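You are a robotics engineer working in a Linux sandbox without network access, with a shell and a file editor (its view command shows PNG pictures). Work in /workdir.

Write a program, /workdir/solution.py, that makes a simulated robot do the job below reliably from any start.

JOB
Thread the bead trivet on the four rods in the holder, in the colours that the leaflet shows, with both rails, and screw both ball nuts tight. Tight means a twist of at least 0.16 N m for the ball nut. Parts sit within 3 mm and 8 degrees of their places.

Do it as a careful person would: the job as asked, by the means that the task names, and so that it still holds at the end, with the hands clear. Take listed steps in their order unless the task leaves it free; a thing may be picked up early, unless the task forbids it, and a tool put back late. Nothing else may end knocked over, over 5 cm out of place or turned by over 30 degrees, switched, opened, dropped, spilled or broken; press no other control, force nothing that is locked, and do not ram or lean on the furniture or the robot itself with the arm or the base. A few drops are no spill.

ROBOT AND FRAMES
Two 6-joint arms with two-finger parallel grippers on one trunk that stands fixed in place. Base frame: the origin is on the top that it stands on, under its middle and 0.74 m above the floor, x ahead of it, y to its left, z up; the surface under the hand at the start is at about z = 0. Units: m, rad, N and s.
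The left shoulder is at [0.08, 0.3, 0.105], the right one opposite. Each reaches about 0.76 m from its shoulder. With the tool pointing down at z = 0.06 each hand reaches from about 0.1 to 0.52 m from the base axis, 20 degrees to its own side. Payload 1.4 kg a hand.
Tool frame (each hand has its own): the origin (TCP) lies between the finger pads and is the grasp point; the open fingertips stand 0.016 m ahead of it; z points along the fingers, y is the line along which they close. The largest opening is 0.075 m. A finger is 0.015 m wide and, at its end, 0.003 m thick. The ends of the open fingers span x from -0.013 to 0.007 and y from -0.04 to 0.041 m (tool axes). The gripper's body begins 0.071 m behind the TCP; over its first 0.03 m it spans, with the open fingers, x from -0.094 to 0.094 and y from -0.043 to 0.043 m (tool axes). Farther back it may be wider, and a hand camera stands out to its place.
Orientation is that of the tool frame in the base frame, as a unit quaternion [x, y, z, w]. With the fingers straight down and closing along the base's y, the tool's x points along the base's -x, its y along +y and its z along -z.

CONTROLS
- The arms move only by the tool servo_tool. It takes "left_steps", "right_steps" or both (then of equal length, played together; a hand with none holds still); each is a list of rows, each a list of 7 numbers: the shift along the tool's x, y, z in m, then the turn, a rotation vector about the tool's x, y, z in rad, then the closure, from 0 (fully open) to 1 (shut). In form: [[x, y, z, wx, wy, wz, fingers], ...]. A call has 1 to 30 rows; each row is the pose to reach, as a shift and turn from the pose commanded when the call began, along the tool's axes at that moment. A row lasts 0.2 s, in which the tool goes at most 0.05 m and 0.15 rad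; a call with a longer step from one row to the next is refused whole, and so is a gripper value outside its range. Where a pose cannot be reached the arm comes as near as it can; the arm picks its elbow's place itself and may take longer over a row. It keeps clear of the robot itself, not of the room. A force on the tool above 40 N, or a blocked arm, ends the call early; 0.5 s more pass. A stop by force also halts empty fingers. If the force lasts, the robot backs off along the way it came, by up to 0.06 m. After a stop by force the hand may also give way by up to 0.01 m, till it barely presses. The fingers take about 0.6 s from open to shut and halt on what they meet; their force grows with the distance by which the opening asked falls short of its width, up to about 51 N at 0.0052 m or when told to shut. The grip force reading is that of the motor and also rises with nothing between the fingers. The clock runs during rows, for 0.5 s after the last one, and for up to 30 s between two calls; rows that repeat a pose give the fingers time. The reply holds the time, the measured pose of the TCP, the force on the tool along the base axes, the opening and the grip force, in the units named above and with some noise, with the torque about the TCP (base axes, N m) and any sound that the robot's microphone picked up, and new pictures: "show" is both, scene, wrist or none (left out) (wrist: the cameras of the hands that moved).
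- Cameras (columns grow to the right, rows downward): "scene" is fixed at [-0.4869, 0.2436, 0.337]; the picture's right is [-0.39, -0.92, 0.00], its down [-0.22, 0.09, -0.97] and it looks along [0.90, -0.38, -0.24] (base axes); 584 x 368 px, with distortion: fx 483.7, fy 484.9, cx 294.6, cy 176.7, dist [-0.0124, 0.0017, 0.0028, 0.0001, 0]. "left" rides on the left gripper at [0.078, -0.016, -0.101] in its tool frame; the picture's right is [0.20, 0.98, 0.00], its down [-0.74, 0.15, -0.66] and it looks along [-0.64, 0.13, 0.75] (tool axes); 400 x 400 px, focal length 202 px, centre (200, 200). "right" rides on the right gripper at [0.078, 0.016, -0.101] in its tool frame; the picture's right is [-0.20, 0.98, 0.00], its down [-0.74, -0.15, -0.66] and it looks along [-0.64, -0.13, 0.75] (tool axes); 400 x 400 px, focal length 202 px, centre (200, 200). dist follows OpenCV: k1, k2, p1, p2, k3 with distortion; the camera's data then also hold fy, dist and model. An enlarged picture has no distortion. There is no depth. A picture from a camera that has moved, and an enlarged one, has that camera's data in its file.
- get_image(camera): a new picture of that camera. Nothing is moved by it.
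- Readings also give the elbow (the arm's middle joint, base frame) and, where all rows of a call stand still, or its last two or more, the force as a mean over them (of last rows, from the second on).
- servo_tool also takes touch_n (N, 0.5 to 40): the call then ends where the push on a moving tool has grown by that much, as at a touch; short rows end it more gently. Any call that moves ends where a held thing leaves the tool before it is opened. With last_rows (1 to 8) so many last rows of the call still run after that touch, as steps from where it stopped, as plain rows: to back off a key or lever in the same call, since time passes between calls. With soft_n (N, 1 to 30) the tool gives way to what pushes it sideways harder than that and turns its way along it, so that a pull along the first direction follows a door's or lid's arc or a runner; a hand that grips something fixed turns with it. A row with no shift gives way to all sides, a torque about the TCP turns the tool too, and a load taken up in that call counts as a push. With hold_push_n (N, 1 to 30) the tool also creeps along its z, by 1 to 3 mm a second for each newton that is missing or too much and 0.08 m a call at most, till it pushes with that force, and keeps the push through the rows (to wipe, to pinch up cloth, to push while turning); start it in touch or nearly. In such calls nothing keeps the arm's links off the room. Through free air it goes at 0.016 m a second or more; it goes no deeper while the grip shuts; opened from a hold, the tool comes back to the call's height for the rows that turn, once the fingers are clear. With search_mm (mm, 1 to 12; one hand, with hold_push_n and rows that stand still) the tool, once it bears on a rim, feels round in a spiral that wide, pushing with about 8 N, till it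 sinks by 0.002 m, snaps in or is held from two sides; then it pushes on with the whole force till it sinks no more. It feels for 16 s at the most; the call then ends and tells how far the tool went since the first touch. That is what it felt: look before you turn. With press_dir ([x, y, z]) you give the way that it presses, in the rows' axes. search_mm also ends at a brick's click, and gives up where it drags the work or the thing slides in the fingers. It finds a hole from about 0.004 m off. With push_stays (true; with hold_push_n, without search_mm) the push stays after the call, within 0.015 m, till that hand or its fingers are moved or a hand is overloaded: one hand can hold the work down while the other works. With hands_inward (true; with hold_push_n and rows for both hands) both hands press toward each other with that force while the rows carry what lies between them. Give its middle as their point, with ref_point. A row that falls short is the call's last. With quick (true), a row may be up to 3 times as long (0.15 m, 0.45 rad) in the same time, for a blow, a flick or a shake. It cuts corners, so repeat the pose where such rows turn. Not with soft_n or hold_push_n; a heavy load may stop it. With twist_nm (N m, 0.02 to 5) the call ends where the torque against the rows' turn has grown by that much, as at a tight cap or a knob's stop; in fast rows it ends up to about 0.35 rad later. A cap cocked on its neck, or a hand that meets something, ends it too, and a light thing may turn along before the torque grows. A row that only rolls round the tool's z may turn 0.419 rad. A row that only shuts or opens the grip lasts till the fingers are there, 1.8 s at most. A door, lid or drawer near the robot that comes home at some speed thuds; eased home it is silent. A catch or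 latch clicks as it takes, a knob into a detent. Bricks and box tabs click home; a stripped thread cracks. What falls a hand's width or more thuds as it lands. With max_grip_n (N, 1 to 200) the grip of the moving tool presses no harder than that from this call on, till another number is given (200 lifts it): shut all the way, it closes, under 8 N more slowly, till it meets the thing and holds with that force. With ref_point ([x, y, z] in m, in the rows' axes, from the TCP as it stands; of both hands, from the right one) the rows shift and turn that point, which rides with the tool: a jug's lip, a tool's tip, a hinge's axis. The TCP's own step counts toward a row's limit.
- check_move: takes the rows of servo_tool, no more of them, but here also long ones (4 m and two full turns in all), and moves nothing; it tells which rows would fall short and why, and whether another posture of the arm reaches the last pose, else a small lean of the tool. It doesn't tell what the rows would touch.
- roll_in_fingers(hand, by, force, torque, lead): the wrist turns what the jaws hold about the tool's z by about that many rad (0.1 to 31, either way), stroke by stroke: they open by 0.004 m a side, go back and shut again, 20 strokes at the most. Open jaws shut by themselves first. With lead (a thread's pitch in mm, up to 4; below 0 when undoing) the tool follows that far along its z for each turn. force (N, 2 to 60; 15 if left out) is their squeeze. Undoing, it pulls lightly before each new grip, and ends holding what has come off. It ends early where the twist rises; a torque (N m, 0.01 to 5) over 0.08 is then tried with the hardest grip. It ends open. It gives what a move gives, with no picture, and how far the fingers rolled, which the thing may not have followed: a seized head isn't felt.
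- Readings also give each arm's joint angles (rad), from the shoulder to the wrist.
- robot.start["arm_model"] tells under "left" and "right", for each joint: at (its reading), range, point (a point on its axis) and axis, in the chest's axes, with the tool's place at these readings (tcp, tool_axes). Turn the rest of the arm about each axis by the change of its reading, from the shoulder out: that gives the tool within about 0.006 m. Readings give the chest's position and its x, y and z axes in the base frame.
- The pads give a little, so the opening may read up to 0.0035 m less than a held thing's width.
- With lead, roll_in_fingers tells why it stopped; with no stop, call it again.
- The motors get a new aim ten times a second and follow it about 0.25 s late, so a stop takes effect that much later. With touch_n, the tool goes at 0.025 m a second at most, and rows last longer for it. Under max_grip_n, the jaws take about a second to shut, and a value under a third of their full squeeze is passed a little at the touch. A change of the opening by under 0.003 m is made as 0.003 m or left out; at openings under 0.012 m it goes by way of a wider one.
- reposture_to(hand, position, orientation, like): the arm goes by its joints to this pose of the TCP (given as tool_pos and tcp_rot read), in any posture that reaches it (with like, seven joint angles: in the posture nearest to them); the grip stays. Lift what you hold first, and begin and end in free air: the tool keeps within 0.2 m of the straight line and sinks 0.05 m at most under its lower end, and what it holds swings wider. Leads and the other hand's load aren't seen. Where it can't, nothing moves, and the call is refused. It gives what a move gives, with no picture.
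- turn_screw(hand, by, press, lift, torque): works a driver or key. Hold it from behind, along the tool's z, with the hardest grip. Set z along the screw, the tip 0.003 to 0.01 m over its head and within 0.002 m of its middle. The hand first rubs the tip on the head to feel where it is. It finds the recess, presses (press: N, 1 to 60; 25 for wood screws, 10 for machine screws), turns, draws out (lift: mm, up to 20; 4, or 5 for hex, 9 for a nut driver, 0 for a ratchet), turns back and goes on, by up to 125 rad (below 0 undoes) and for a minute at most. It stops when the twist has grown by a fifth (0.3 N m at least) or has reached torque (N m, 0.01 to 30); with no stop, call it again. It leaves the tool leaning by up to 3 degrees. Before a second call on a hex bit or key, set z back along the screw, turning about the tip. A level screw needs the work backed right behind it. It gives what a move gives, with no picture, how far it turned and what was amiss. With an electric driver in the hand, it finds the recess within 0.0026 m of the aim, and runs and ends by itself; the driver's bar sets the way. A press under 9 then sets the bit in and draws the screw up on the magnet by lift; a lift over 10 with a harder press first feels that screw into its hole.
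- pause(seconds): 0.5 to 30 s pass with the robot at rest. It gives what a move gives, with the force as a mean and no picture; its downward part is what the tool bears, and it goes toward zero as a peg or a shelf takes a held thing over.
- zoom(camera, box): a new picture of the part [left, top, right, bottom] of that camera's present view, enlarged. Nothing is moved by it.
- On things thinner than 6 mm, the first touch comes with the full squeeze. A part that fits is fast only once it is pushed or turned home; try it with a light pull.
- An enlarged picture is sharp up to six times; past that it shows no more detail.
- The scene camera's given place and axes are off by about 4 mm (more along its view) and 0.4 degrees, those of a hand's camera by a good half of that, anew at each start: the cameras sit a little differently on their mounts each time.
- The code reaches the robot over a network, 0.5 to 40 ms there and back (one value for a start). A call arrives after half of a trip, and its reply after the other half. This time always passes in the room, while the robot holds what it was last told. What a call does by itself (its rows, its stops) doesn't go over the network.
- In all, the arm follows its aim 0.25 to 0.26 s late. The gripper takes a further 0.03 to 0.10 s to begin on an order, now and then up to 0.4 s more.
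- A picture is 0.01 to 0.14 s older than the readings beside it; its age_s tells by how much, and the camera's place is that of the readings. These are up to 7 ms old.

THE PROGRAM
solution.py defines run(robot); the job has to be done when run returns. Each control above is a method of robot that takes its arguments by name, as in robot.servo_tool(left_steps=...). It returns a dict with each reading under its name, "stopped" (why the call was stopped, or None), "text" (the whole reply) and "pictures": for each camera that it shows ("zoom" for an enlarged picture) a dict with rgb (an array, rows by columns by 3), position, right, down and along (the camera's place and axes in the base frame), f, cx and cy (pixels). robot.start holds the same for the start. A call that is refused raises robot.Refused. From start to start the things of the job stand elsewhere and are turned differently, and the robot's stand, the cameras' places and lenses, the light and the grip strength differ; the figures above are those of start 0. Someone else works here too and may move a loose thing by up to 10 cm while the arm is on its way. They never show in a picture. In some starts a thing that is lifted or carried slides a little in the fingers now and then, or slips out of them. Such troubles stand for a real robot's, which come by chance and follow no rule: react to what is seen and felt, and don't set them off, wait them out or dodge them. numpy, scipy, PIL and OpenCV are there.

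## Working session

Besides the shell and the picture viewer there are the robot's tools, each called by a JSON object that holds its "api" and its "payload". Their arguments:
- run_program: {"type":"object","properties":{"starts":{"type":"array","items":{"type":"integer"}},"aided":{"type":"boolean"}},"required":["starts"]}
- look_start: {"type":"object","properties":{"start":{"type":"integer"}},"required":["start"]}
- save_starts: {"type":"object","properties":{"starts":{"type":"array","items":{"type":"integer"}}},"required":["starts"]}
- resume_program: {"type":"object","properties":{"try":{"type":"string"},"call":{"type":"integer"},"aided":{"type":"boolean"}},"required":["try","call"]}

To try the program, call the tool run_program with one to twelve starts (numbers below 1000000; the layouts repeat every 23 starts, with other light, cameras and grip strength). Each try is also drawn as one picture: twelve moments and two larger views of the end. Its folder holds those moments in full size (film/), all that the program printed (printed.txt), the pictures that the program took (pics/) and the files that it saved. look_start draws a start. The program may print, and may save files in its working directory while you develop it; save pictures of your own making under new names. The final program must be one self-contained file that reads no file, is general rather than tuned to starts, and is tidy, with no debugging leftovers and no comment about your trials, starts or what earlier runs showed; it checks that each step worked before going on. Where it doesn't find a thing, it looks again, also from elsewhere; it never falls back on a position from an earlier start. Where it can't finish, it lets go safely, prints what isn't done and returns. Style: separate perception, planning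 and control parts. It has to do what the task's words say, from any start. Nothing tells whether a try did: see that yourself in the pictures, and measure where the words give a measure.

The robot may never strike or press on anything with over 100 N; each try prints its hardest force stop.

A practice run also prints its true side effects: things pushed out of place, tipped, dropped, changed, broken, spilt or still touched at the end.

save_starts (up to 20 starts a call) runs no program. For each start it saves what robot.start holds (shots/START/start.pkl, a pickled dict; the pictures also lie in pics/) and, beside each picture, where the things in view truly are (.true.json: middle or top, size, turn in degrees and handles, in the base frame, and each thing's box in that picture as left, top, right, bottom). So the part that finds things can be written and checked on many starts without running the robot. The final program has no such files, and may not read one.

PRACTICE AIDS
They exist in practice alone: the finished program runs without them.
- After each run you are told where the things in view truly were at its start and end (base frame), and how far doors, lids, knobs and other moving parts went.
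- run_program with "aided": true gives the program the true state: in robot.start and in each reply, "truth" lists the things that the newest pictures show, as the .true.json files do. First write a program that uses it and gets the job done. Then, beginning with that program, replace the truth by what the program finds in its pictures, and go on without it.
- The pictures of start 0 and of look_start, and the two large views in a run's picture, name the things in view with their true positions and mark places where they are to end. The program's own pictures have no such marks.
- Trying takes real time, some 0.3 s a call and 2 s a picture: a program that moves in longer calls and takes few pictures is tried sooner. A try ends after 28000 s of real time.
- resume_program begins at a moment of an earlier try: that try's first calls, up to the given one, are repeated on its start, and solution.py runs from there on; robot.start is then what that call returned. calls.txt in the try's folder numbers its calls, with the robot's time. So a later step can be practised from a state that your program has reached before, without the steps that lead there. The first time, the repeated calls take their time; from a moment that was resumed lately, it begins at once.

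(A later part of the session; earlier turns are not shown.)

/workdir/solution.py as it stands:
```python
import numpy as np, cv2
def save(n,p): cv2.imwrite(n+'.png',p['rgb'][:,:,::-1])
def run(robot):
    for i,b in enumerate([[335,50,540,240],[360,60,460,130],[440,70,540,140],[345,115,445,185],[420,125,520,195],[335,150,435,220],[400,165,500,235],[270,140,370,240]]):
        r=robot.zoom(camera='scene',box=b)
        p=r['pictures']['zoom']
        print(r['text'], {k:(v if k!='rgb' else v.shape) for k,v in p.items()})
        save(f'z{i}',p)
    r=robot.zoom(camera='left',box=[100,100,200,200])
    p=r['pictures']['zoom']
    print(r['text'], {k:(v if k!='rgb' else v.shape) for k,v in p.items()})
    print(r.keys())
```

{"api": "run_program", "payload": {"starts": [16], "aided": true}}

```text
start 16: the program ran to its end; ended at 0 s after 9 calls; force stops 0; side effects: none; picture: runs/003_start16/film.png
truly, at the start (base frame, m): trivet bead middle [0.509, -0.354, 0.015], turned -28.0 degrees; trivet bead middle [0.138, -0.107, 0.015], turned -51.0 degrees; trivet bead middle [0.248, -0.156, 0.015], turned -51.0 degrees; trivet bead middle [0.414, -0.303, 0.015], turned -28.0 degrees; trivet bead middle [0.18, -0.072, 0.015], turned -51.0 degrees; trivet bead middle [0.104, -0.065, 0.015], turned -51.0 degrees; trivet bead middle [0.206, -0.19, 0.015], turned -51.0 degrees; trivet bead middle [0.436, -0.376, 0.015], turned -28.0 degrees; trivet rail middle [0.258, 0.141, 0.007], turned 81.0 degrees; trivet bead middle [0.557, -0.379, 0.015], turned -28.0 degrees; trivet bead middle [0.172, -0.148, 0.015], turned -51.0 degrees; trivet bead middle [0.145, -0.031, 0.015], turned -51.0 degrees; trivet bead middle [0.462, -0.328, 0.015],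 turned -28.0 degrees; trivet bead middle [0.532, -0.427, 0.015], turned -28.0 degrees; trivet bead middle [0.389, -0.351, 0.015], turned -28.0 degrees; trivet bead middle [0.484, -0.401, 0.015], turned -28.0 degrees
truly, at the end (base frame, m): trivet bead middle [0.509, -0.354, 0.015], turned -28.0 degrees; trivet bead middle [0.138, -0.107, 0.015], turned -51.0 degrees; trivet bead middle [0.248, -0.156, 0.015], turned -51.0 degrees; trivet bead middle [0.414, -0.303, 0.015], turned -28.0 degrees; trivet bead middle [0.18, -0.072, 0.015], turned -51.0 degrees; trivet bead middle [0.104, -0.065, 0.015], turned -51.0 degrees; trivet bead middle [0.206, -0.19, 0.015], turned -51.0 degrees; trivet bead middle [0.436, -0.376, 0.015], turned -28.0 degrees; trivet rail middle [0.258, 0.141, 0.007], turned 81.0 degrees; trivet bead middle [0.557, -0.379, 0.015], turned -28.0 degrees; trivet bead middle [0.172, -0.148, 0.015], turned -51.0 degrees; trivet bead middle [0.145, -0.031, 0.015], turned -51.0 degrees; trivet bead middle [0.462, -0.328, 0.015], turned -28.0 degrees; trivet bead middle [0.532, -0.427, 0.015], turned -28.0 degrees; trivet bead middle [0.389, -0.351, 0.015], turned -28.0 degrees; trivet bead middle [0.484, -0.401, 0.015], turned -28.0 degrees
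 cx and cy of its own {'position': array([ 0.6651, -0.9851,  0.383 ]), 'right': array([0.9398, 0.3417, 0.    ]), 'down': array([ 0.1109, -0.305 , -0.9459]), 'along': array([-0.3232,  0.8889, -0.3245]), 'f': 2636.3, 'cx': -321.0, 'cy': 619.4, 'age_s': 0.024, 'rgb': (372, 584, 3)}
5.28 times; it has an f, cx and cy of its own {'position': array([ 0.6651, -0.9851,  0.383 ]), 'right': array([0.9398, 0.3417, 0.    ]), 'down': array([ 0.1109, -0.305 , -0.9459]), 'along': array([-0.3232,  0.8889, -0.3245]), 'f': 2627.1, 'cx': -742.9, 'cy': 566.1, 'age_s': 0.03, 'rgb': (372, 584, 3)}
5.31 times; it has an f, cx and cy of its own {'position': array([ 0.6651, -0.9851,  0.383 ]), 'right': array([0.9398, 0.3417, 0.    ]), 'down': array([ 0.1109, -0.305 , -0.9459]), 'along': array([-0.3232,  0.8889, -0.3245]), 'f': 2642.6, 'cx': -242.0, 'cy': 328.2, 'age_s': 0.027, 'rgb': (372, 584, 3)}
5.31 times; it has an f, cx and cy of its own {'position': array([ 0.6651, -0.9851,  0.383 ]), 'right': array([0.9398, 0.3417, 0.    ]), 'down': array([ 0.1109, -0.305 , -0.9459]), 'along': array([-0.3232,  0.8889, -0.3245]), 'f': 2642.6, 'cx': -641.5, 'cy': 275.9, 'age_s': 0.033, 'rgb': (372, 584, 3)}
5.33 times; it has an f, cx and cy of its own {'position': array([ 0.6651, -0.9851,  0.383 ]), 'right': array([0.9398, 0.3417, 0.    ]), 'down': array([ 0.1109, -0.305 , -0.9459]), 'along': array([-0.3232,  0.8889, -0.3245]), 'f': 2652.0, 'cx': -190.1, 'cy': 142.4, 'age_s': 0.03, 'rgb': (372, 584, 3)}
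5.32 times; it has an f, cx and cy of its own {'position': array([ 0.6651, -0.9851,  0.383 ]), 'right': array([0.9398, 0.3417, 0.    ]), 'down': array([ 0.1109, -0.305 , -0.9459]), 'along': array([-0.3232,  0.8889, -0.3245]), 'f': 2648.9, 'cx': -536.2, 'cy': 63.4, 'age_s': 0.046, 'rgb': (372, 584, 3)}
3.73 times; it has an f, cx and cy of its own {'position': array([ 0.6651, -0.9851,  0.383 ]), 'right': array([0.9398, 0.3417, 0.    ]), 'down': array([ 0.1109, -0.305 , -0.9459]), 'along': array([-0.3232,  0.8889, -0.3245]), 'f': 1857.5, 'cx': 196.9, 'cy': 136.8, 'age_s': 0.019, 'rgb': (372, 584, 3)}
4.00 times; it has an f, cx and cy of its own {'position': array([0.2289, 0.2796, 0.2371]), 'right': array([-0.2038,  0.9789, -0.0085]), 'down': array([0.745 , 0.1607, 0.6474]), 'along': array([ 0.6351,  0.1255, -0.7622]), 'f': 809.1, 'cx': 400.0, 'cy': 400.0, 'age_s': 0.033, 'rgb': (400, 400, 3)}
dict_keys(['stopped', 'text', '4.00 times; it has an f, cx and cy of its own', 'truth', 'pictures'])
```

```bash
cd /workdir; ls runs/003_start16 runs/003_start16/*/; cat runs/003_start16/calls.txt; python3 -c "
import cv2,numpy as np
ims=[cv2.imread(f'runs/003_start16/z{i}.png') for i in range(8)]
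ims.append(ims[0]*0)
cv2.imwrite(f'tmp/a.png',np.vstack([np.hstack(ims[r*3:r*3+3]) for r in range(3)]))
"
```

```text
runs/003_start16:
calls.txt
film
film.png
pics
printed.txt
solution.py
z0.png
z1.png
z2.png
z3.png
z4.png
z5.png
z6.png
z7.png

runs/003_start16/film/:
00_0s.png
01_0s.png
02_0s.png
03_0s.png
04_0s.png
05_0s.png
06_0s.png
07_0s.png
08_0s.png
09_0s.png
10_0s.png
11_0s.png

runs/003_start16/pics/:
000_left.json
000_left.png
000_right.json
000_right.png
000_scene.json
000_scene.png
001_zoom.json
001_zoom.png
002_zoom.json
002_zoom.png
003_zoom.json
003_zoom.png
004_zoom.json
004_zoom.png
005_zoom.json
005_zoom.png
006_zoom.json
006_zoom.png
007_zoom.json
007_zoom.png
008_zoom.json
008_zoom.png
009_zoom.json
009_zoom.png
1 0.0 s zoom
2 0.1 s zoom
3 0.1 s zoom
4 0.2 s zoom
5 0.2 s zoom
6 0.2 s zoom
7 0.3 s zoom
8 0.3 s zoom
9 0.3 s zoom
```

View /workdir/tmp/a.png

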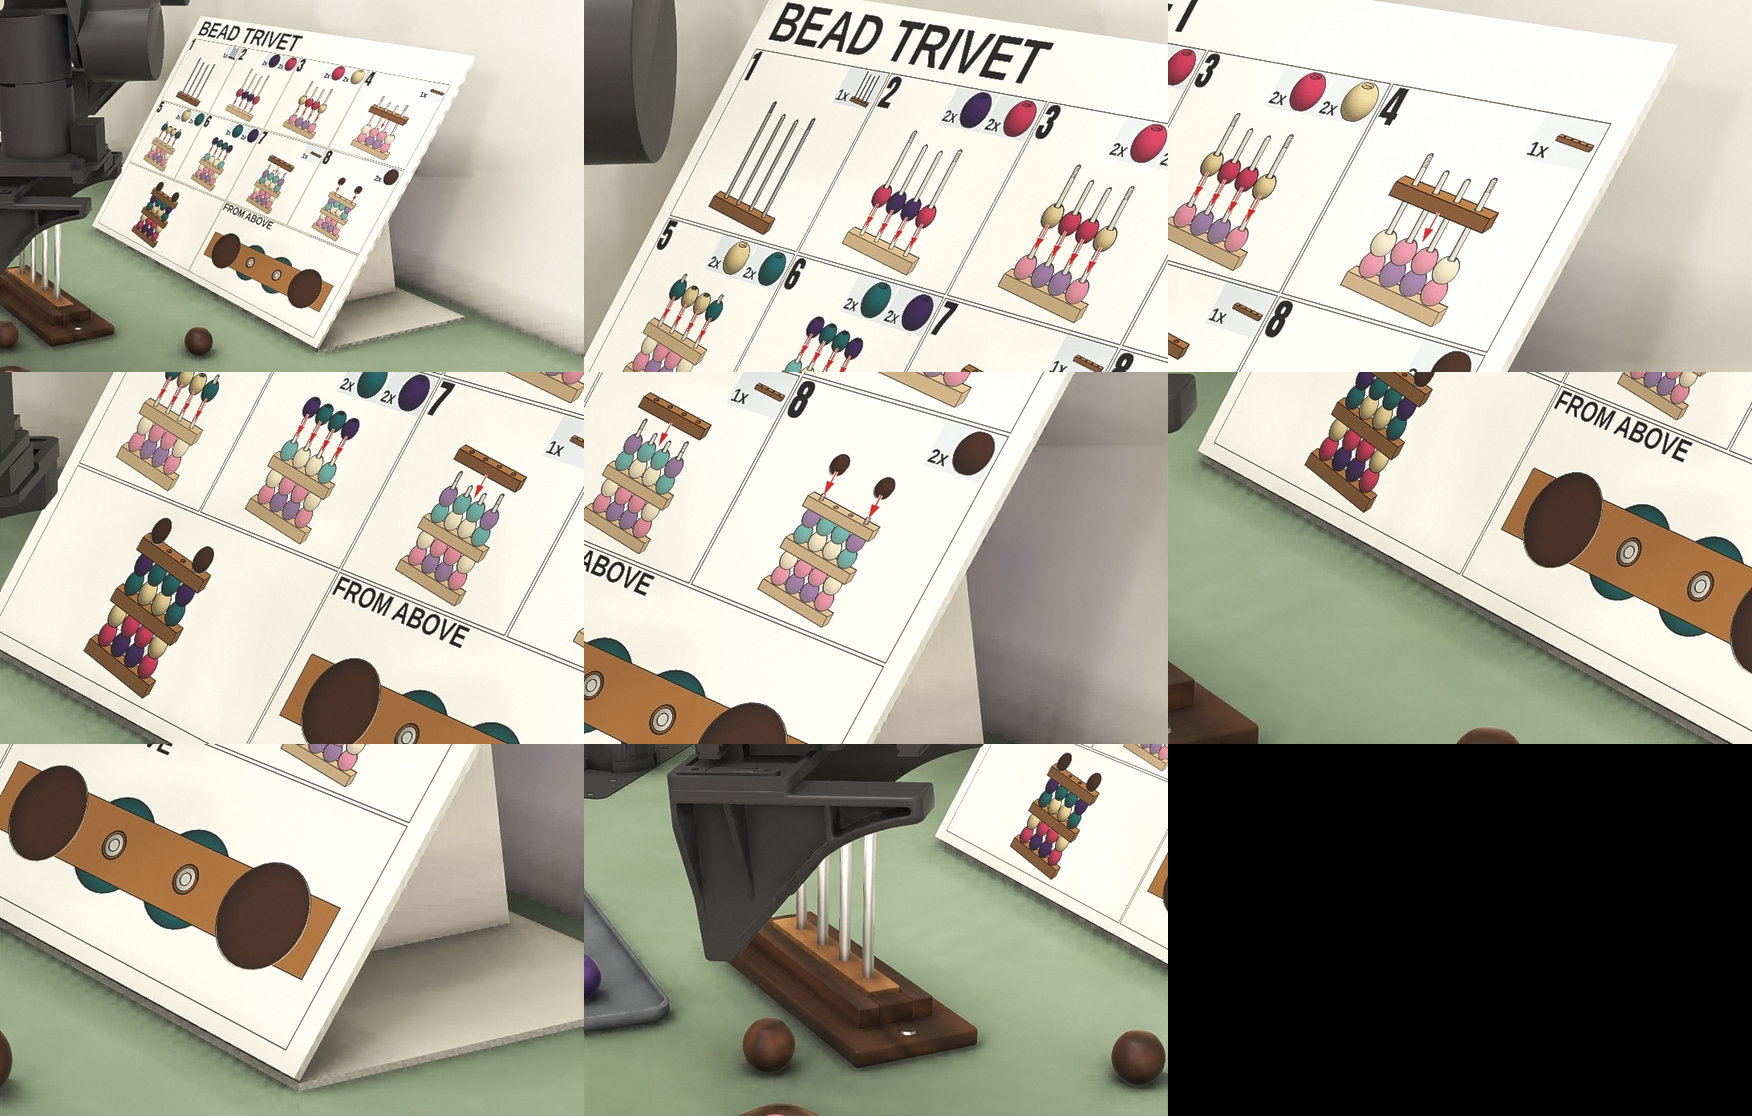

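View /workdir/runs/003_start16/film.png

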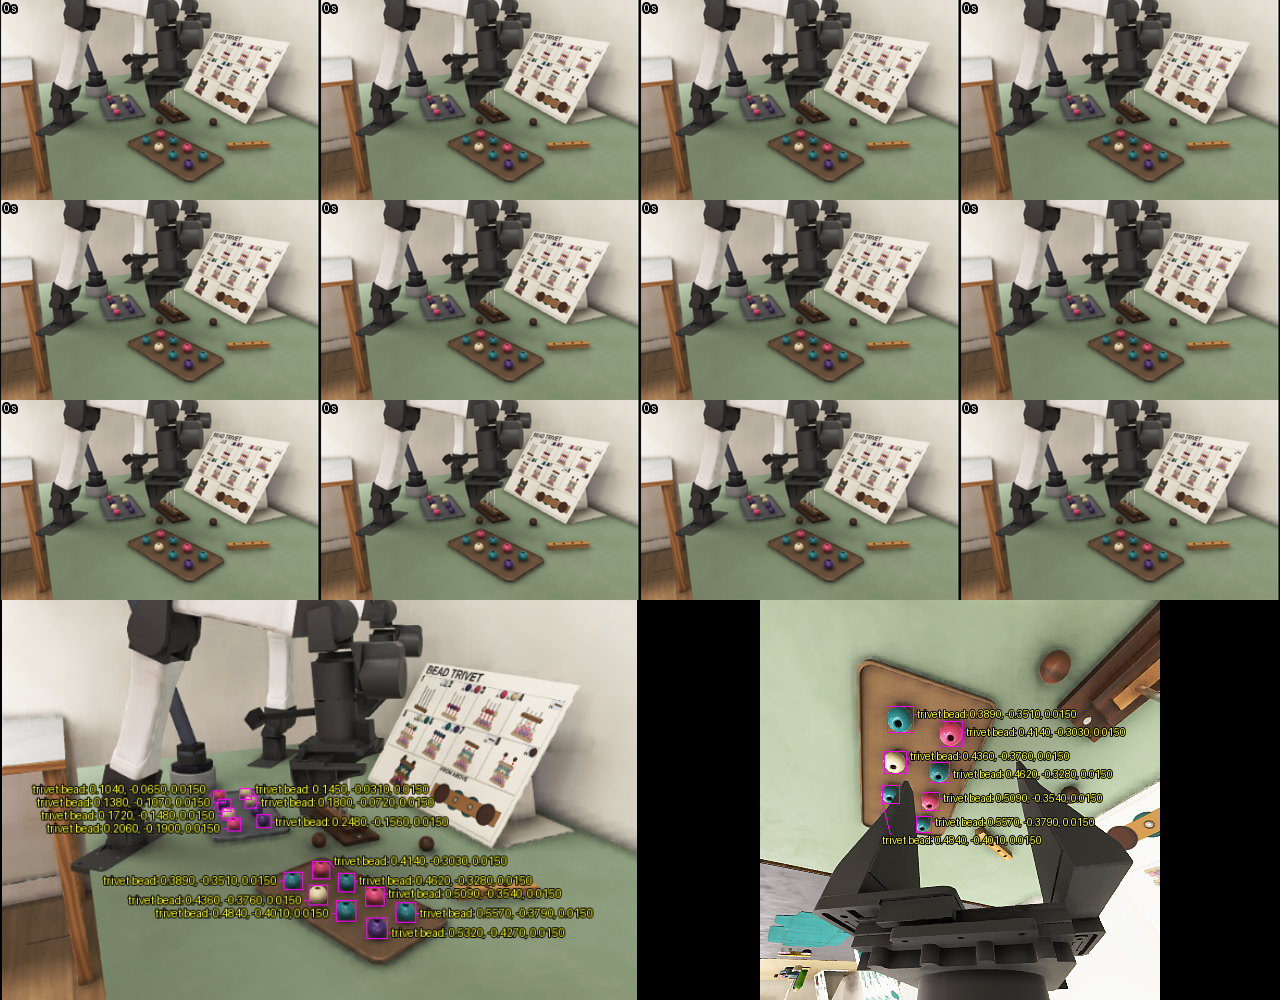

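```bash
cd /workdir; cat > kin.py <<'E'
import numpy as np
from scipy.spatial.transform import Rotation as Rot
def rodr(a,t):
    K=np.array([[0,-a[2],a[1]],[a[2],0,-a[0]],[-a[1],a[0],0]])
    return np.eye(3)+np.sin(t)*K+(1-np.cos(t))*K@K
J=[0,1,3,4,5,6]
class Arm:
    def __init__(s,m,chest=(0,0,0.105)):
        s.at=np.array(m['at'])[J]; s.rng=np.array(m['range'])[J]
        s.pt=np.array(m['point'])[J]+chest; a=np.array(m['axis'])[J]; s.ax=a/np.linalg.norm(a,axis=1)[:,None]
        s.tcp=np.array(m['tcp'])+chest; s.R=Rot.from_matrix(np.array(m['tool_axes']).T).as_matrix()
    def fk(s,q,full=False):
        R=np.eye(3); t=np.zeros(3); P=[];A=[]
        for i in range(6):
            P.append(R@s.pt[i]+t); A.append(R@s.ax[i])
            Ri=rodr(s.ax[i],q[i]-s.at[i]); t=R@(s.pt[i]-Ri@s.pt[i])+t; R=R@Ri
        p=R@s.tcp+t; Rt=R@s.R
        if full: return p,Rt,np.array(P),np.array(A)
        return p,Rt
    def ik(s,p,R,q0=None,it=60):
        q=s.at.copy() if q0 is None else np.array(q0,float)
        for k in range(it):
            pp,RR,P,A=s.fk(q,True)
            e=np.r_[p-pp,0.2*Rot.from_matrix(R@RR.T).as_rotvec()]
            if np.linalg.norm(e)<1e-5: break
            Jm=np.vstack([np.cross(A,pp-P).T,0.2*A.T])
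            dq=np.linalg.solve(Jm.T@Jm+1e-5*np.eye(6),Jm.T@e)
            q=q+dq*min(1,0.4/np.abs(dq).max())
        return q,np.linalg.norm(e),np.min(np.minimum(q-s.rng[:,0],s.rng[:,1]-q))
E
python3 -c "
import pickle,numpy as np
from kin import *
np.set_printoptions(precision=4,suppress=True)
for i in [0,4,12]:
  s=pickle.load(open(f'shots/{i}/start.pkl','rb'))
  for h in ['left','right']:
    a=Arm(s['arm_model'][h])
    p,R,P,A=a.fk(np.array([0,0,np.pi/2,np.pi/2,np.pi/2,0]),True)
    print(i,h,s[h+'_tool_pos'],s[h+'_tcp_rot'],s[h+'_joint angles']);print(p,R.ravel())
    if i==0: print(P,A)
s=pickle.load(open(f'shots/0/start.pkl','rb'))
a=Arm(s['arm_model']['right'])
D=np.diag([-1,1,-1.])
print('max z vs radial and forward tilt')
for tilt in [0,10,20,30,45,60]:
    R=rodr([0,1,0],-np.radians(tilt))@D
    row=[]
    for r in np.arange(0.15,0.7,0.05):
        zs=[z for z in np.arange(0,0.4,0.01) if (lambda o:o[1]<1e-3 and o[2]>0)(a.ik(np.array([0.06+r,-0.3,z]),R))]
        row.append('%.2f:%s'%(r,'%.2f-%.2f'%(min(zs),max(zs)) if zs else '-'))
    print(tilt,' '.join(row))
"

```

```text
0 left [0.3063, 0.294, 0.1196] [-0.001, 1.0, -0.006, -0.003] [0.012, 0.073, 0.0, 1.772, 1.302, 1.559, 0.014]
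[0.281  0.3    0.1888] [-1.     -0.0001  0.0001 -0.0001  1.      0.     -0.0001  0.     -1.    ]
[[0.06   0.3    0.0641]
 [0.08   0.2999 0.105 ]
 [0.08   0.3    0.369 ]
 [0.325  0.3    0.429 ]
 [0.3645 0.3    0.355 ]
 [0.325  0.3    0.3197]] [[ 0.      0.     -1.    ]
 [-0.0001  1.      0.    ]
 [-0.0001  1.     -0.    ]
 [-0.0001  1.     -0.    ]
 [ 1.      0.0001  0.0001]
 [-0.0001 -0.      1.    ]]
0 right [0.3978, -0.2949, 0.1218] [0.003, 1.0, 0.006, -0.01] [0.007, 0.452, 0.0, 1.285, 1.426, 1.559, 0.014]
[ 0.2809 -0.3     0.1888] [-1.      0.0001 -0.      0.0001  1.     -0.      0.     -0.     -1.    ]
[[ 0.06   -0.3     0.0641]
 [ 0.08   -0.2999  0.105 ]
 [ 0.08   -0.3     0.3691]
 [ 0.3249 -0.3     0.429 ]
 [ 0.3645 -0.3     0.355 ]
 [ 0.325  -0.3     0.3197]] [[ 0.  0.  1.]
 [ 0.  1.  0.]
 [ 0.  1. -0.]
 [ 0.  1.  0.]
 [-1.  0.  0.]
 [-0. -0. -1.]]
4 left [0.3096, 0.2945, 0.1796] [0.0, 0.968, -0.008, 0.25] [0.014, -0.363, 0.0, 1.936, 1.061, 1.562, 0.016]
[0.281  0.3001 0.1887] [-1.  0. -0.  0.  1. -0.  0. -0. -1.]
4 right [0.3982, -0.2947, 0.125] [0.002, 1.0, 0.006, -0.005] [0.009, 0.443, 0.0, 1.283, 1.426, 1.559, 0.012]
[ 0.281  -0.3     0.1887] [-1.      0.      0.0002  0.      1.     -0.0001 -0.0002 -0.0001 -1.    ]
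12 left [0.2991, 0.243, 0.1261] [0.003, 1.0, -0.004, -0.004] [0.194, 0.068, 0.0, 1.752, 1.326, 1.56, 0.188]
[0.281  0.3    0.1887] [-1.     -0.0001  0.0001 -0.0001  1.      0.     -0.0001  0.     -1.    ]
12 right [0.3981, -0.2952, 0.1221] [0.002, 1.0, 0.004, -0.011] [0.009, 0.454, 0.0, 1.283, 1.428, 1.562, 0.012]
[ 0.281  -0.3     0.1887] [-1.     -0.0001 -0.0002 -0.0001  1.     -0.      0.0002 -0.     -1.    ]
max z vs radial and forward tilt
0 0.15:0.00-0.16 0.20:0.00-0.17 0.25:0.00-0.17 0.30:0.00-0.16 0.35:0.00-0.14 0.40:0.00-0.11 0.45:0.00-0.05 0.50:- 0.55:- 0.60:- 0.65:-
10 0.15:0.00-0.19 0.20:0.00-0.21 0.25:0.00-0.21 0.30:0.00-0.21 0.35:0.00-0.19 0.40:0.00-0.17 0.45:0.00-0.12 0.50:0.00-0.04 0.55:- 0.60:- 0.65:-
20 0.15:0.00-0.22 0.20:0.00-0.25 0.25:0.00-0.25 0.30:0.00-0.25 0.35:0.00-0.25 0.40:0.00-0.22 0.45:0.00-0.19 0.50:0.00-0.13 0.55:0.00-0.03 0.60:- 0.65:-
30 0.15:0.00-0.26 0.20:0.00-0.29 0.25:0.00-0.30 0.30:0.00-0.30 0.35:0.00-0.30 0.40:0.00-0.28 0.45:0.00-0.25 0.50:0.00-0.20 0.55:0.00-0.13 0.60:0.00-0.01 0.65:-
45 0.15:0.00-0.33 0.20:0.00-0.36 0.25:0.00-0.37 0.30:0.00-0.37 0.35:0.00-0.37 0.40:0.00-0.35 0.45:0.00-0.33 0.50:0.00-0.29 0.55:0.00-0.24 0.60:0.00-0.17 0.65:0.00-0.06
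60 0.15:0.10-0.39 0.20:0.04-0.39 0.25:0.02-0.39 0.30:0.00-0.39 0.35:0.00-0.39 0.40:0.00-0.39 0.45:0.00-0.39 0.50:0.00-0.37 0.55:0.00-0.33 0.60:0.00-0.28 0.65:0.00-0.21
```

```bash
cd /workdir; cat > tmp/top.py <<'E'
import pickle,numpy as np,cv2
def proj(p,X):
    d=X-p['position']; c=np.stack([d@p['right'],d@p['down'],d@p['along']],-1)
    x=c[...,0]/c[...,2]; y=c[...,1]/c[...,2]
    if 'dist' in p:
        k1,k2,p1,p2,k3=p['dist']; r2=x*x+y*y; f=1+k1*r2+k2*r2*r2+k3*r2**3
        x,y=x*f+2*p1*x*y+p2*(r2+2*x*x), y*f+p1*(r2+2*y*y)+2*p2*x*y
    return np.stack([p['f']*x+p['cx'],p.get('fy',p['f'])*y+p['cy']],-1)
if __name__=='__main__':
  ims=[]
  for i in range(20):
    s=pickle.load(open(f'shots/{i}/start.pkl','rb')); p=s['pictures']['scene']
    xs=np.arange(0.8,-0.0,-0.003); ys=np.arange(0.55,-0.55,-0.003)
    X=np.stack(list(np.meshgrid(xs,ys,indexing='ij'))+[np.full((len(xs),len(ys)),0.012)],-1)
    uv=proj(p,X).astype(np.float32)
    im=cv2.remap(p['rgb'][:,:,::-1],uv[...,0],uv[...,1],cv2.INTER_LINEAR)
    for x in np.arange(0.1,0.8,0.1):
        for y in np.arange(-0.5,0.55,0.1):
            cv2.circle(im,(int((0.55-y)/0.003),int((0.8-x)/0.003)),1 if abs(y)>0.01 else 2,(0,0,255),-1)
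    cv2.putText(im,str(i),(5,20),0,0.7,(0,255,255),2)
    ims.append(im)
  cv2.imwrite('tmp/a.png',np.vstack([np.hstack(ims[r*5:r*5+5]) for r in range(4)]))
E
python3 tmp/top.py
```

```text
(no output)
```

View /workdir/tmp/a.png

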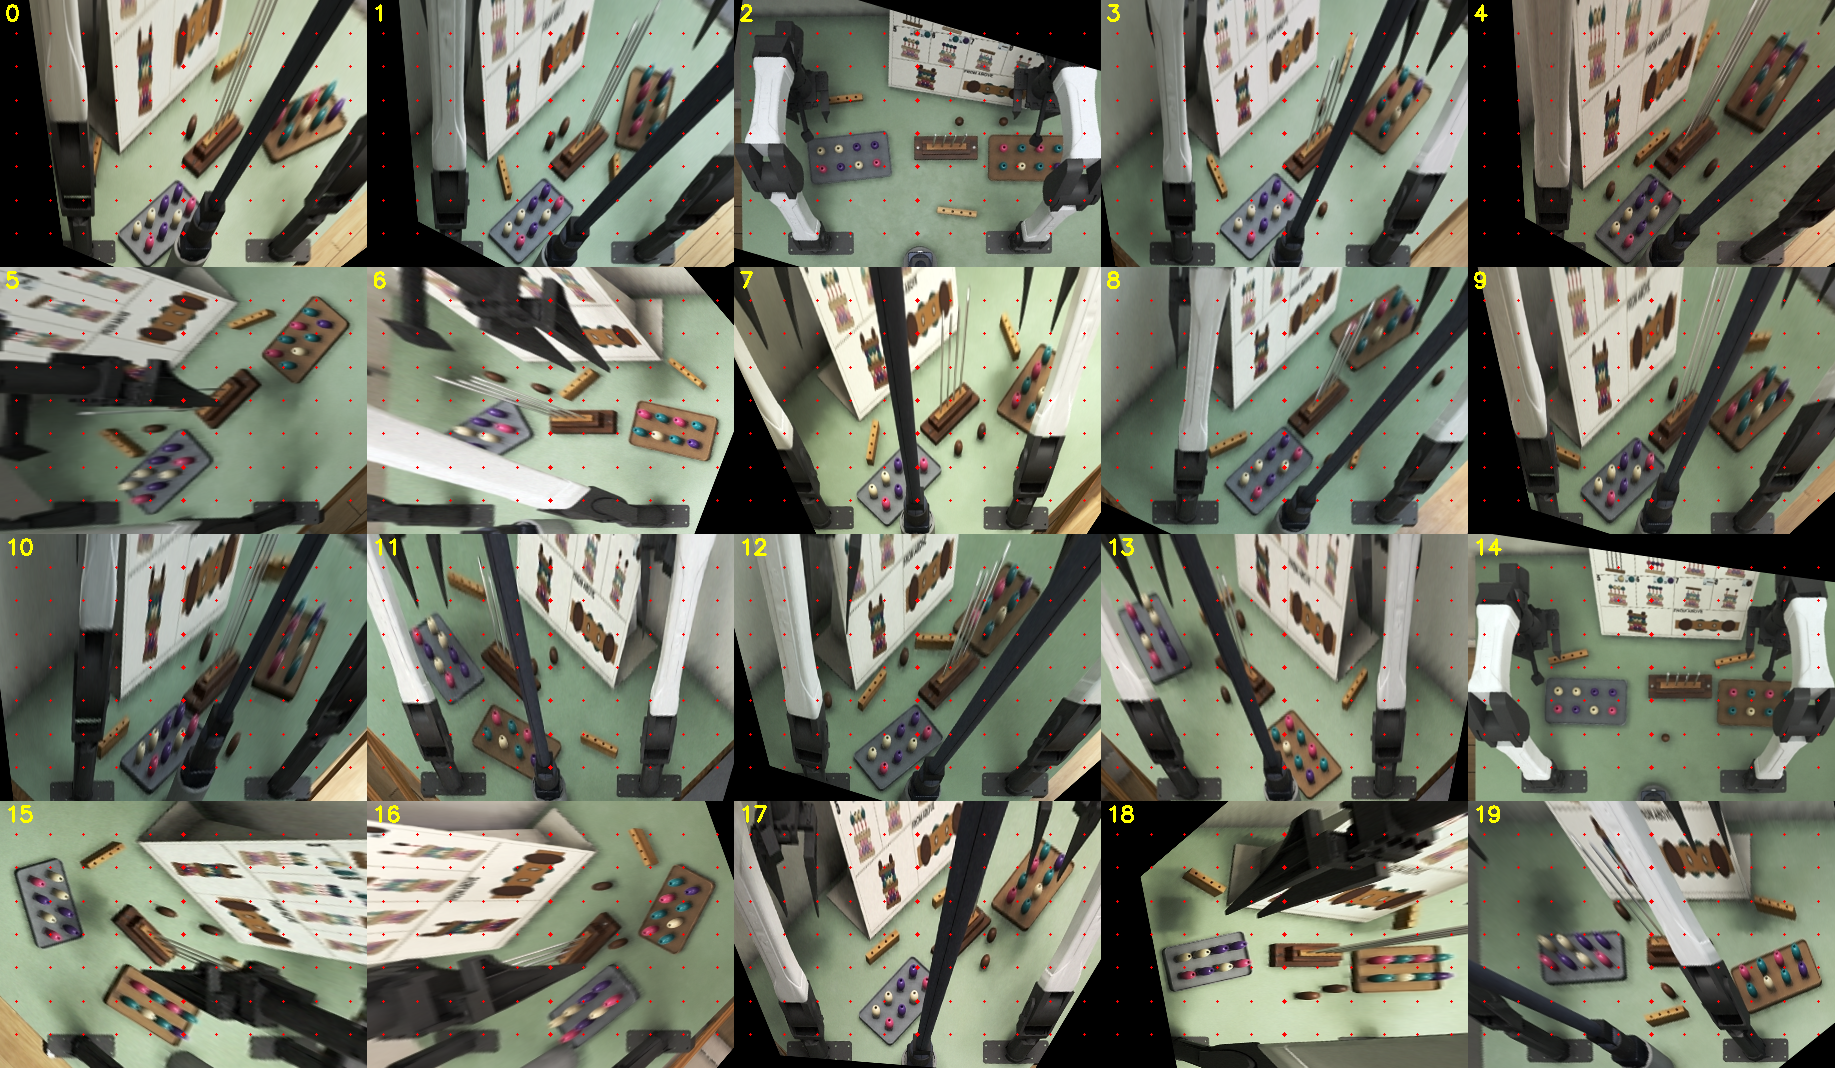

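```bash
cd /workdir; mkdir -p exp; cat > exp/base.py <<'E'
import numpy as np, cv2, pickle
from scipy.spatial.transform import Rotation as Rot
np.set_printoptions(precision=4,suppress=True,linewidth=160)
def rodr(a,t):
    K=np.array([[0,-a[2],a[1]],[a[2],0,-a[0]],[-a[1],a[0],0]])
    return np.eye(3)+np.sin(t)*K+(1-np.cos(t))*K@K
J=[0,1,3,4,5,6]
class Arm:
    def __init__(s,m,chest=(0,0,0.105)):
        s.at=np.array(m['at'])[J]; s.rng=np.array(m['range'])[J]
        s.pt=np.array(m['point'])[J]+chest; a=np.array(m['axis'])[J]; s.ax=a/np.linalg.norm(a,axis=1)[:,None]
        s.tcp=np.array(m['tcp'])+chest; s.R=Rot.from_matrix(np.array(m['tool_axes']).T).as_matrix()
    def fk(s,q,full=False):
        R=np.eye(3); t=np.zeros(3); P=[];A=[]
        for i in range(6):
            P.append(R@s.pt[i]+t); A.append(R@s.ax[i])
            Ri=rodr(s.ax[i],q[i]-s.at[i]); t=R@(s.pt[i]-Ri@s.pt[i])+t; R=R@Ri
        p=R@s.tcp+t; Rt=R@s.R
        if full: return p,Rt,np.array(P),np.array(A)
        return p,Rt
    def ik(s,p,R,q0=None,it=60):
        q=s.at.copy() if q0 is None else np.array(q0,float)
        for k in range(it):
            pp,RR,P,A=s.fk(q,True)
            e=np.r_[p-pp,0.2*Rot.from_matrix(R@RR.T).as_rotvec()]
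            if np.linalg.norm(e)<1e-5: break
            Jm=np.vstack([np.cross(A,pp-P).T,0.2*A.T])
            dq=np.linalg.solve(Jm.T@Jm+1e-5*np.eye(6),Jm.T@e)
            q=q+dq*min(1,0.4/np.abs(dq).max())
        return q,np.linalg.norm(e),np.min(np.minimum(q-s.rng[:,0],s.rng[:,1]-q))
def ori(yaw,tilt,side=0):
    return rodr([0,0,1],np.radians(yaw))@rodr([0,1,0],-np.radians(tilt))@rodr([1,0,0],np.radians(side))@np.diag([-1,1,-1.])
LOG=[]
def dump(): pickle.dump(LOG,open('log.pkl','wb'))
class Hand:
    def __init__(s,robot,side):
        s.r=robot; s.side=side; s.arm=Arm(robot.start['arm_model'][side]); s.upd(robot.start); s.sync(); s.g=0. if s.w>0.07 else 1.
    def sync(s): s.pc=s.p.copy(); s.Rc=s.R.copy()
    def upd(s,r):
        k=s.side+'_'
        s.p=np.array(r[k+'tool_pos']); s.R=Rot.from_quat(r[k+'tcp_rot']).as_matrix(); s.q=np.array(r[k+'joint angles'])[J]
        s.f=np.array(r[k+'force']); s.tq=np.array(r[k+'wrist_torque']); s.w=r[k+'width']; s.gf=r[k+'grip_force']; s.last=r
    def rows(s,poses,**kw):
        for i in range(0,len(poses),30):
            ps=poses[i:i+30]
            rows=[[float(x) for x in np.r_[s.Rc.T@(p-s.pc),Rot.from_matrix(s.Rc.T@R).as_rotvec(),g]] for p,R,g in ps]
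            r=s.r.servo_tool(**{s.side+'_steps':rows},**kw)
            s.pc,s.Rc,s.g=ps[-1]; s.upd(r)
            LOG.append(('move',s.side,s.pc,s.Rc,s.g,{k:v for k,v in r.items() if k!='pictures'}))
            if r['stopped']: print('STOP',r['stopped']); s.sync(); break
        return r
    def line(s,p,R=None,g=None,v=0.04,w=0.12,hold=0,**kw):
        R=s.Rc if R is None else R; g=s.g if g is None else g; p=np.array(p,float)
        rv=Rot.from_matrix(s.Rc.T@R).as_rotvec()
        n=max(1,int(np.ceil(max(np.linalg.norm(p-s.pc)/v,np.linalg.norm(rv)/w))))
        return s.rows([(s.pc+(p-s.pc)*t,s.Rc@Rot.from_rotvec(rv*t).as_matrix(),g) for t in list(np.arange(1,n+1)/n)+[1]*hold],**kw)
    def show(s,tag=''):
        print(tag,'p',s.p,'err mm',(s.p-s.pc)*1e3,'rot err deg',np.degrees(Rot.from_matrix(s.R@s.Rc.T).as_rotvec()).round(2),'f',s.f,'tq',s.tq,'w',s.w,s.gf)
    def pic(s,name,box=None,cam=None):
        cam=cam or s.side
        r=s.r.zoom(camera=cam,box=box) if box is not None else s.r.get_image(camera=cam)
        p=r['pictures']['zoom' if box is not None else cam]
        LOG.append(('pic',cam,name,p,s.p,s.R,s.q,s.w,r.get('truth')))
        cv2.imwrite(name+'.png',p['rgb'][:,:,::-1]); return p
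E
cat > exp/e1.py <<'E'
def run(robot):
    h=Hand(robot,'right'); l=Hand(robot,'left')
    h.line(h.p+[0,0,0.0]); h.show('start')
    h.line([0.36,-0.28,0.22],ori(10,30)); h.show()
    h.line([0.31,-0.12,0.22],ori(36,30)); h.show()
    h.pic('a0'); 
    h.line([0.32,-0.11,0.20],ori(36,30)); h.show()
    h.pic('a1'); h.pic('a2',[100,0,300,200])
    for ax in range(3):
        for d in [1,1,1,1,1,1,-1,-1,-1,-1,-1,-1]:
            e=np.zeros(3); e[ax]=d*0.001
            h.line(h.pc+e); h.show(f'{ax} {d}')
    print(h.last['text'])
    h.pic('s0',cam='scene')
    l.line([0.3,0.2,0.22],ori(-20,30)); l.show()
    l.line([0.3,0.05,0.22],ori(-50,30)); l.show()
    l.pic('b0')
    dump()
E
cat exp/base.py exp/e1.py > solution.py
```

```text
(no output)
```

{"api": "run_program", "payload": {"starts": [14]}}

```text
start 14: the program ran to its end; ended at 34 s after 47 calls; force stops 0; side effects: none; picture: runs/004_start14/film.png
truly, at the start (base frame, m): trivet bead middle [0.32, -0.344, 0.015], turned -92.0 degrees; trivet bead middle [0.274, 0.231, 0.015], turned -92.0 degrees; trivet bead middle [0.325, 0.121, 0.015], turned -92.0 degrees; trivet bead middle [0.324, -0.236, 0.015], turned -92.0 degrees; trivet bead middle [0.328, 0.229, 0.015], turned -92.0 degrees; trivet bead middle [0.276, 0.285, 0.015], turned -92.0 degrees; trivet bead middle [0.271, 0.123, 0.015], turned -92.0 degrees; trivet bead middle [0.268, -0.288, 0.015], turned -92.0 degrees; trivet rail middle [0.434, 0.255, 0.007], turned -77.0 degrees; trivet bead middle [0.318, -0.398, 0.015], turned -92.0 degrees; trivet bead middle [0.273, 0.177, 0.015], turned -92.0 degrees; trivet bead middle [0.33, 0.283, 0.015], turned -92.0 degrees; trivet bead middle [0.322, -0.29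, 0.015], turned -92.0 degrees; trivet bead middle [0.264, -0.396, 0.015], turned -92.0 degrees; trivet bead middle [0.27, -0.234, 0.015], turned -92.0 degrees; trivet bead middle [0.266, -0.342, 0.015], turned -92.0 degrees
truly, at the end (base frame, m): trivet bead middle [0.32, -0.344, 0.015], turned -92.0 degrees; trivet bead middle [0.274, 0.231, 0.015], turned -92.0 degrees; trivet bead middle [0.325, 0.121, 0.015], turned -92.0 degrees; trivet bead middle [0.324, -0.236, 0.015], turned -92.0 degrees; trivet bead middle [0.328, 0.229, 0.015], turned -92.0 degrees; trivet bead middle [0.271, 0.123, 0.015], turned -92.0 degrees; trivet bead middle [0.268, -0.288, 0.015], turned -92.0 degrees; trivet rail middle [0.434, 0.255, 0.007], turned -77.0 degrees; trivet bead middle [0.318, -0.398, 0.015], turned -92.0 degrees; trivet bead middle [0.273, 0.177, 0.015], turned -92.0 degrees; trivet bead middle [0.33, 0.283, 0.015], turned -92.0 degrees; trivet bead middle [0.322, -0.29, 0.015], turned -92.0 degrees; trivet bead middle [0.264, -0.396, 0.015], turned -92.0 degrees; trivet bead middle [0.27, -0.234, 0.015], turned -92.0 degrees; trivet bead middle [0.266, -0.342, 0.015], turned -92.0 degrees; trivet bead middle [0.327, 0.175, 0.015], turned -92.0 degrees
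 f [-0.7 -0.7  0.1] tq [ 0.    0.02 -0.03] w 0.0751 0.0
2 1 p [ 0.3186 -0.1086  0.2012] err mm [-1.4  1.4 -1.8] rot err deg [0.19 0.44 0.16] f [-0.5  0.2 -0.9] tq [0.04 0.02 0.  ] w 0.0751 0.1
2 1 p [ 0.3186 -0.1086  0.2013] err mm [-1.4  1.4 -2.7] rot err deg [0.19 0.44 0.16] f [-0.8  0.  -0.5] tq [ 0.   -0.02  0.  ] w 0.0751 0.0
2 1 p [ 0.3187 -0.1086  0.2014] err mm [-1.3  1.4 -3.6] rot err deg [0.19 0.44 0.16] f [-1.5 -0.3 -2. ] tq [ 0.02 -0.02 -0.03] w 0.0751 0.1
2 1 p [ 0.3185 -0.1089  0.2015] err mm [-1.5  1.1 -4.5] rot err deg [0.19 0.44 0.16] f [-0.5  0.  -1.2] tq [ 0.   -0.04  0.01] w 0.0751 0.1
2 -1 p [ 0.3185 -0.1089  0.2016] err mm [-1.5  1.1 -3.4] rot err deg [0.19 0.44 0.16] f [-1.6 -0.1 -0.9] tq [ 0.03  0.01 -0.01] w 0.0751 0.1
2 -1 p [ 0.3185 -0.1089  0.2016] err mm [-1.5  1.1 -2.4] rot err deg [0.19 0.44 0.16] f [-0.9 -0.6 -1.4] tq [ 0.02  0.   -0.01] w 0.0751 0.1
2 -1 p [ 0.3185 -0.1089  0.2016] err mm [-1.5  1.1 -1.4] rot err deg [0.19 0.44 0.16] f [-0.6  0.4 -0.6] tq [ 0.01 -0.01  0.01] w 0.0751 0.1
2 -1 p [ 0.3186 -0.1089  0.2016] err mm [-1.4  1.1 -0.4] rot err deg [0.22 0.45 0.05] f [-0.1  0.1  0.5] tq [-0.01  0.   -0.01] w 0.0751 0.1
2 -1 p [ 0.3186 -0.109   0.2016] err mm [-1.4  1.   0.6] rot err deg [0.22 0.45 0.05] f [-0.2 -0.5  0.3] tq [-0.02 -0.04 -0.02] w 0.0751 0.1
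2 -1 p [ 0.3186 -0.109   0.2015] err mm [-1.4  1.   1.5] rot err deg [0.22 0.45 0.05] f [-0.3  0.8  1. ] tq [-0.02  0.03 -0.01] w 0.0751 0.1
t: 30.5
left_tool_pos: [0.398, 0.2934, 0.1144]
left_tcp_rot: [-0.001, 1.0, -0.006, -0.005]
left_force: [-0.1, -0.2, 1.1]
left_wrist_torque: [0.01, 0.01, 0.02]
left_width: 0.0751
left_grip_force: 0.2
left_joint angles: [0.012, 0.44, 0.0, 1.33, 1.382, 1.559, 0.012]
left_elbow: [0.1919, 0.298, 0.344]
right_tool_pos: [0.3186, -0.109, 0.2015]
right_tcp_rot: [-0.298, 0.919, 0.083, 0.243]
right_force: [-0.3, 0.8, 1.0]
right_wrist_torque: [-0.02, 0.03, -0.01]
right_width: 0.0751
right_grip_force: 0.1
right_joint angles: [0.632, -0.089, 0.0, 1.644, 1.068, 1.566, 0.005]
right_elbow: [0.0571, -0.3019, 0.3679]
right joints allow a turn about the tool's z of: [2.094, -2.094]
chest position: [0.0, 0.0001, 0.1049]
chest axes: [[1.0, 0.0, 0.0], [0.0, 1.0, 0.0], [0.0, 0.0, 1.0]]
 p [0.2974 0.1982 0.2229] err mm [-2.6 -1.8  2.9] rot err deg [-0.45  0.73 -1.03] f [-0.5  0.8  0.8] tq [ 0.04  0.   -0.04] w 0.0751 0.0
 p [0.2983 0.057  0.2141] err mm [-1.7  7.  -5.9] rot err deg [0.99 0.83 1.37] f [-1.6  1.6 -2.3] tq [0.07 0.01 0.01] w 0.0751 0.0
```

```bash
cd /workdir; head -36 runs/004_start14/printed.txt | cut -c1-130; cat > mont.py <<'E'
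import sys,cv2,numpy as np
def mont(files,cols,scale=1.0,out='tmp/a.png'):
    ims=[cv2.imread(f) if isinstance(f,str) else f for f in files]
    ims=[cv2.resize(i,None,fx=scale,fy=scale,interpolation=cv2.INTER_CUBIC if scale>1 else cv2.INTER_AREA) for i in ims]
    H=max(i.shape[0] for i in ims); W=max(i.shape[1] for i in ims)
    rows=(len(ims)+cols-1)//cols; o=np.zeros((rows*H,cols*W,3),np.uint8)
    for k,i in enumerate(ims): o[k//cols*H:k//cols*H+i.shape[0],k%cols*W:k%cols*W+i.shape[1]]=i
    cv2.imwrite(out,o)
if __name__=='__main__': mont(sys.argv[3:],int(sys.argv[1]),float(sys.argv[2]))
E
python3 mont.py 3 1 runs/004_start14/{a0,a1,a2,b0,s0}.png
```

```text
start p [ 0.3977 -0.295   0.122 ] err mm [0.  0.3 0. ] rot err deg [0. 0. 0.] f [0.3 0.6 0.3] tq [ 0.03  0.03 -0.01] w 0.0751 0.0
 p [ 0.3576 -0.2826  0.2232] err mm [-2.4 -2.6  3.2] rot err deg [-0.21  0.71 -1.49] f [ 1.4 -0.1  2.9] tq [-0.05  0.   -0.01] w 0
 p [ 0.3037 -0.1252  0.2155] err mm [-6.3 -5.2 -4.5] rot err deg [-0.48  1.3   0.67] f [-1.  -0.1 -2.2] tq [-0.03  0.02  0.02] w 0
 p [ 0.3172 -0.1154  0.2045] err mm [-2.8 -5.4  4.5] rot err deg [0.13 0.54 0.27] f [0.5 0.1 1.1] tq [-0.02  0.02  0.02] w 0.0751 
0 1 p [ 0.3194 -0.1134  0.2049] err mm [-1.6 -3.4  4.9] rot err deg [ 0.56 -0.08  0.34] f [ 0.6 -1.6  0.5] tq [0.   0.03 0.01] w 0
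0 1 p [ 0.32   -0.1132  0.2036] err mm [-2.  -3.2  3.6] rot err deg [0.38 0.12 0.3 ] f [-0.1  0.5  0.2] tq [-0.03  0.04  0.03] w 0
0 1 p [ 0.3203 -0.1129  0.2034] err mm [-2.7 -2.9  3.4] rot err deg [0.49 0.16 0.32] f [0.3 0.4 1.6] tq [0.05 0.08 0.01] w 0.0751 
0 1 p [ 0.3211 -0.1127  0.2022] err mm [-2.9 -2.7  2.2] rot err deg [0.38 0.24 0.2 ] f [-0.7 -0.6 -0.2] tq [-0.03  0.04  0.03] w 0
0 1 p [ 0.3211 -0.1126  0.2022] err mm [-3.9 -2.6  2.2] rot err deg [0.38 0.24 0.2 ] f [-0.3 -1.4  0.6] tq [0.   0.01 0.  ] w 0.07
0 1 p [ 0.3217 -0.1126  0.2013] err mm [-4.3 -2.6  1.3] rot err deg [0.27 0.47 0.29] f [-1.  -1.8  0.3] tq [-0.01  0.03  0.04] w 0
0 -1 p [ 0.3217 -0.1127  0.2013] err mm [-3.3 -2.7  1.3] rot err deg [0.27 0.47 0.29] f [-0.2  0.5  0. ] tq [ 0.02  0.01 -0.01] w 
0 -1 p [ 0.3214 -0.1123  0.2012] err mm [-2.6 -2.3  1.2] rot err deg [0.25 0.43 0.43] f [ 0.2 -0.2  0.4] tq [-0.03  0.02  0.01] w 
0 -1 p [ 0.3214 -0.1123  0.2013] err mm [-1.6 -2.3  1.3] rot err deg [0.25 0.43 0.43] f [-0.6 -0.8 -0.3] tq [ 0.02  0.03 -0.03] w 
0 -1 p [ 0.3213 -0.1122  0.2013] err mm [-0.7 -2.2  1.3] rot err deg [0.25 0.43 0.43] f [-0.2 -1.   0. ] tq [0.02 0.02 0.04] w 0.0
0 -1 p [ 0.3212 -0.1121  0.2012] err mm [ 0.2 -2.1  1.2] rot err deg [0.25 0.43 0.43] f [ 0.3 -0.2  1.3] tq [ 0.   -0.02  0.01] w 
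0 -1 p [ 0.3204 -0.1111  0.2011] err mm [ 0.4 -1.1  1.1] rot err deg [0.25 0.43 0.43] f [ 0.3 -0.2  0.7] tq [0.02 0.03 0.01] w 0.0
1 1 p [ 0.3199 -0.1102  0.2014] err mm [-0.1 -1.2  1.4] rot err deg [0.25 0.43 0.43] f [ 0.9 -0.5  0.3] tq [-0.02 -0.01  0.03] w 0
1 1 p [ 0.3197 -0.1099  0.2014] err mm [-0.3 -1.9  1.4] rot err deg [0.25 0.43 0.43] f [ 0.5 -0.1  0.5] tq [ 0.02 -0.01  0.02] w 0
1 1 p [ 0.3191 -0.1088  0.2011] err mm [-0.9 -1.8  1.1] rot err deg [0.25 0.43 0.43] f [ 0.  -0.6  0.4] tq [0.   0.03 0.05] w 0.07
1 1 p [ 0.3188 -0.1084  0.2011] err mm [-1.2 -2.4  1.1] rot err deg [0.25 0.43 0.43] f [0.2 0.  0.6] tq [-0.01  0.03  0.03] w 0.07
1 1 p [ 0.3183 -0.108   0.2011] err mm [-1.7 -3.   1.1] rot err deg [0.25 0.43 0.43] f [ 0.8 -0.9  0.7] tq [0.01 0.04 0.01] w 0.07
1 1 p [ 0.3177 -0.1071  0.2012] err mm [-2.3 -3.1  1.2] rot err deg [0.25 0.43 0.43] f [-0.3 -1.6  0.5] tq [-0.03  0.    0.02] w 0
1 -1 p [ 0.3178 -0.1071  0.2012] err mm [-2.2 -2.1  1.2] rot err deg [0.28 0.44 0.32] f [-0.9 -1.4  0. ] tq [0.01 0.01 0.01] w 0.0
1 -1 p [ 0.3179 -0.1072  0.2012] err mm [-2.1 -1.2  1.2] rot err deg [0.28 0.44 0.32] f [ 0.1 -0.9  0.4] tq [-0.01  0.03  0.02] w 
1 -1 p [ 0.3182 -0.1076  0.2012] err mm [-1.8 -0.6  1.2] rot err deg [0.16 0.43 0.26] f [-1.1  0.7  0.2] tq [ 0.    0.03 -0.01] w 
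1 -1 p [ 0.3182 -0.1082  0.2011] err mm [-1.8 -0.2  1.1] rot err deg [0.16 0.43 0.26] f [0.7 0.1 0. ] tq [0.01 0.   0.  ] w 0.0751
1 -1 p [ 0.3184 -0.1084  0.2011] err mm [-1.6  0.6  1.1] rot err deg [0.19 0.44 0.16] f [ 0.1 -0.2  0.7] tq [-0.01  0.05  0.01] w 
1 -1 p [ 0.3185 -0.1087  0.2011] err mm [-1.5  1.3  1.1] rot err deg [0.19 0.44 0.16] f [ 0.3 -0.1  0.7] tq [0.   0.01 0.  ] w 0.0
2 1 p [ 0.3186 -0.1085  0.2012] err mm [-1.4  1.5  0.2] rot err deg [0.19 0.44 0.16] f [-0.8  0.4  0.2] tq [-0.01  0.03  0.01] w 0
2 1 p [ 0.3186 -0.1085  0.2012] err mm [-1.4  1.5 -0.8] rot err deg [0.19 0.44 0.16] f [-0.7 -0.7  0.1] tq [ 0.    0.02 -0.03] w 0
2 1 p [ 0.3186 -0.1086  0.2012] err mm [-1.4  1.4 -1.8] rot err deg [0.19 0.44 0.16] f [-0.5  0.2 -0.9] tq [0.04 0.02 0.  ] w 0.07
2 1 p [ 0.3186 -0.1086  0.2013] err mm [-1.4  1.4 -2.7] rot err deg [0.19 0.44 0.16] f [-0.8  0.  -0.5] tq [ 0.   -0.02  0.  ] w 0
2 1 p [ 0.3187 -0.1086  0.2014] err mm [-1.3  1.4 -3.6] rot err deg [0.19 0.44 0.16] f [-1.5 -0.3 -2. ] tq [ 0.02 -0.02 -0.03] w 0
2 1 p [ 0.3185 -0.1089  0.2015] err mm [-1.5  1.1 -4.5] rot err deg [0.19 0.44 0.16] f [-0.5  0.  -1.2] tq [ 0.   -0.04  0.01] w 0
2 -1 p [ 0.3185 -0.1089  0.2016] err mm [-1.5  1.1 -3.4] rot err deg [0.19 0.44 0.16] f [-1.6 -0.1 -0.9] tq [ 0.03  0.01 -0.01] w 
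2 -1 p [ 0.3185 -0.1089  0.2016] err mm [-1.5  1.1 -2.4] rot err deg [0.19 0.44 0.16] f [-0.9 -0.6 -1.4] tq [ 0.02  0.   -0.01] w 
```

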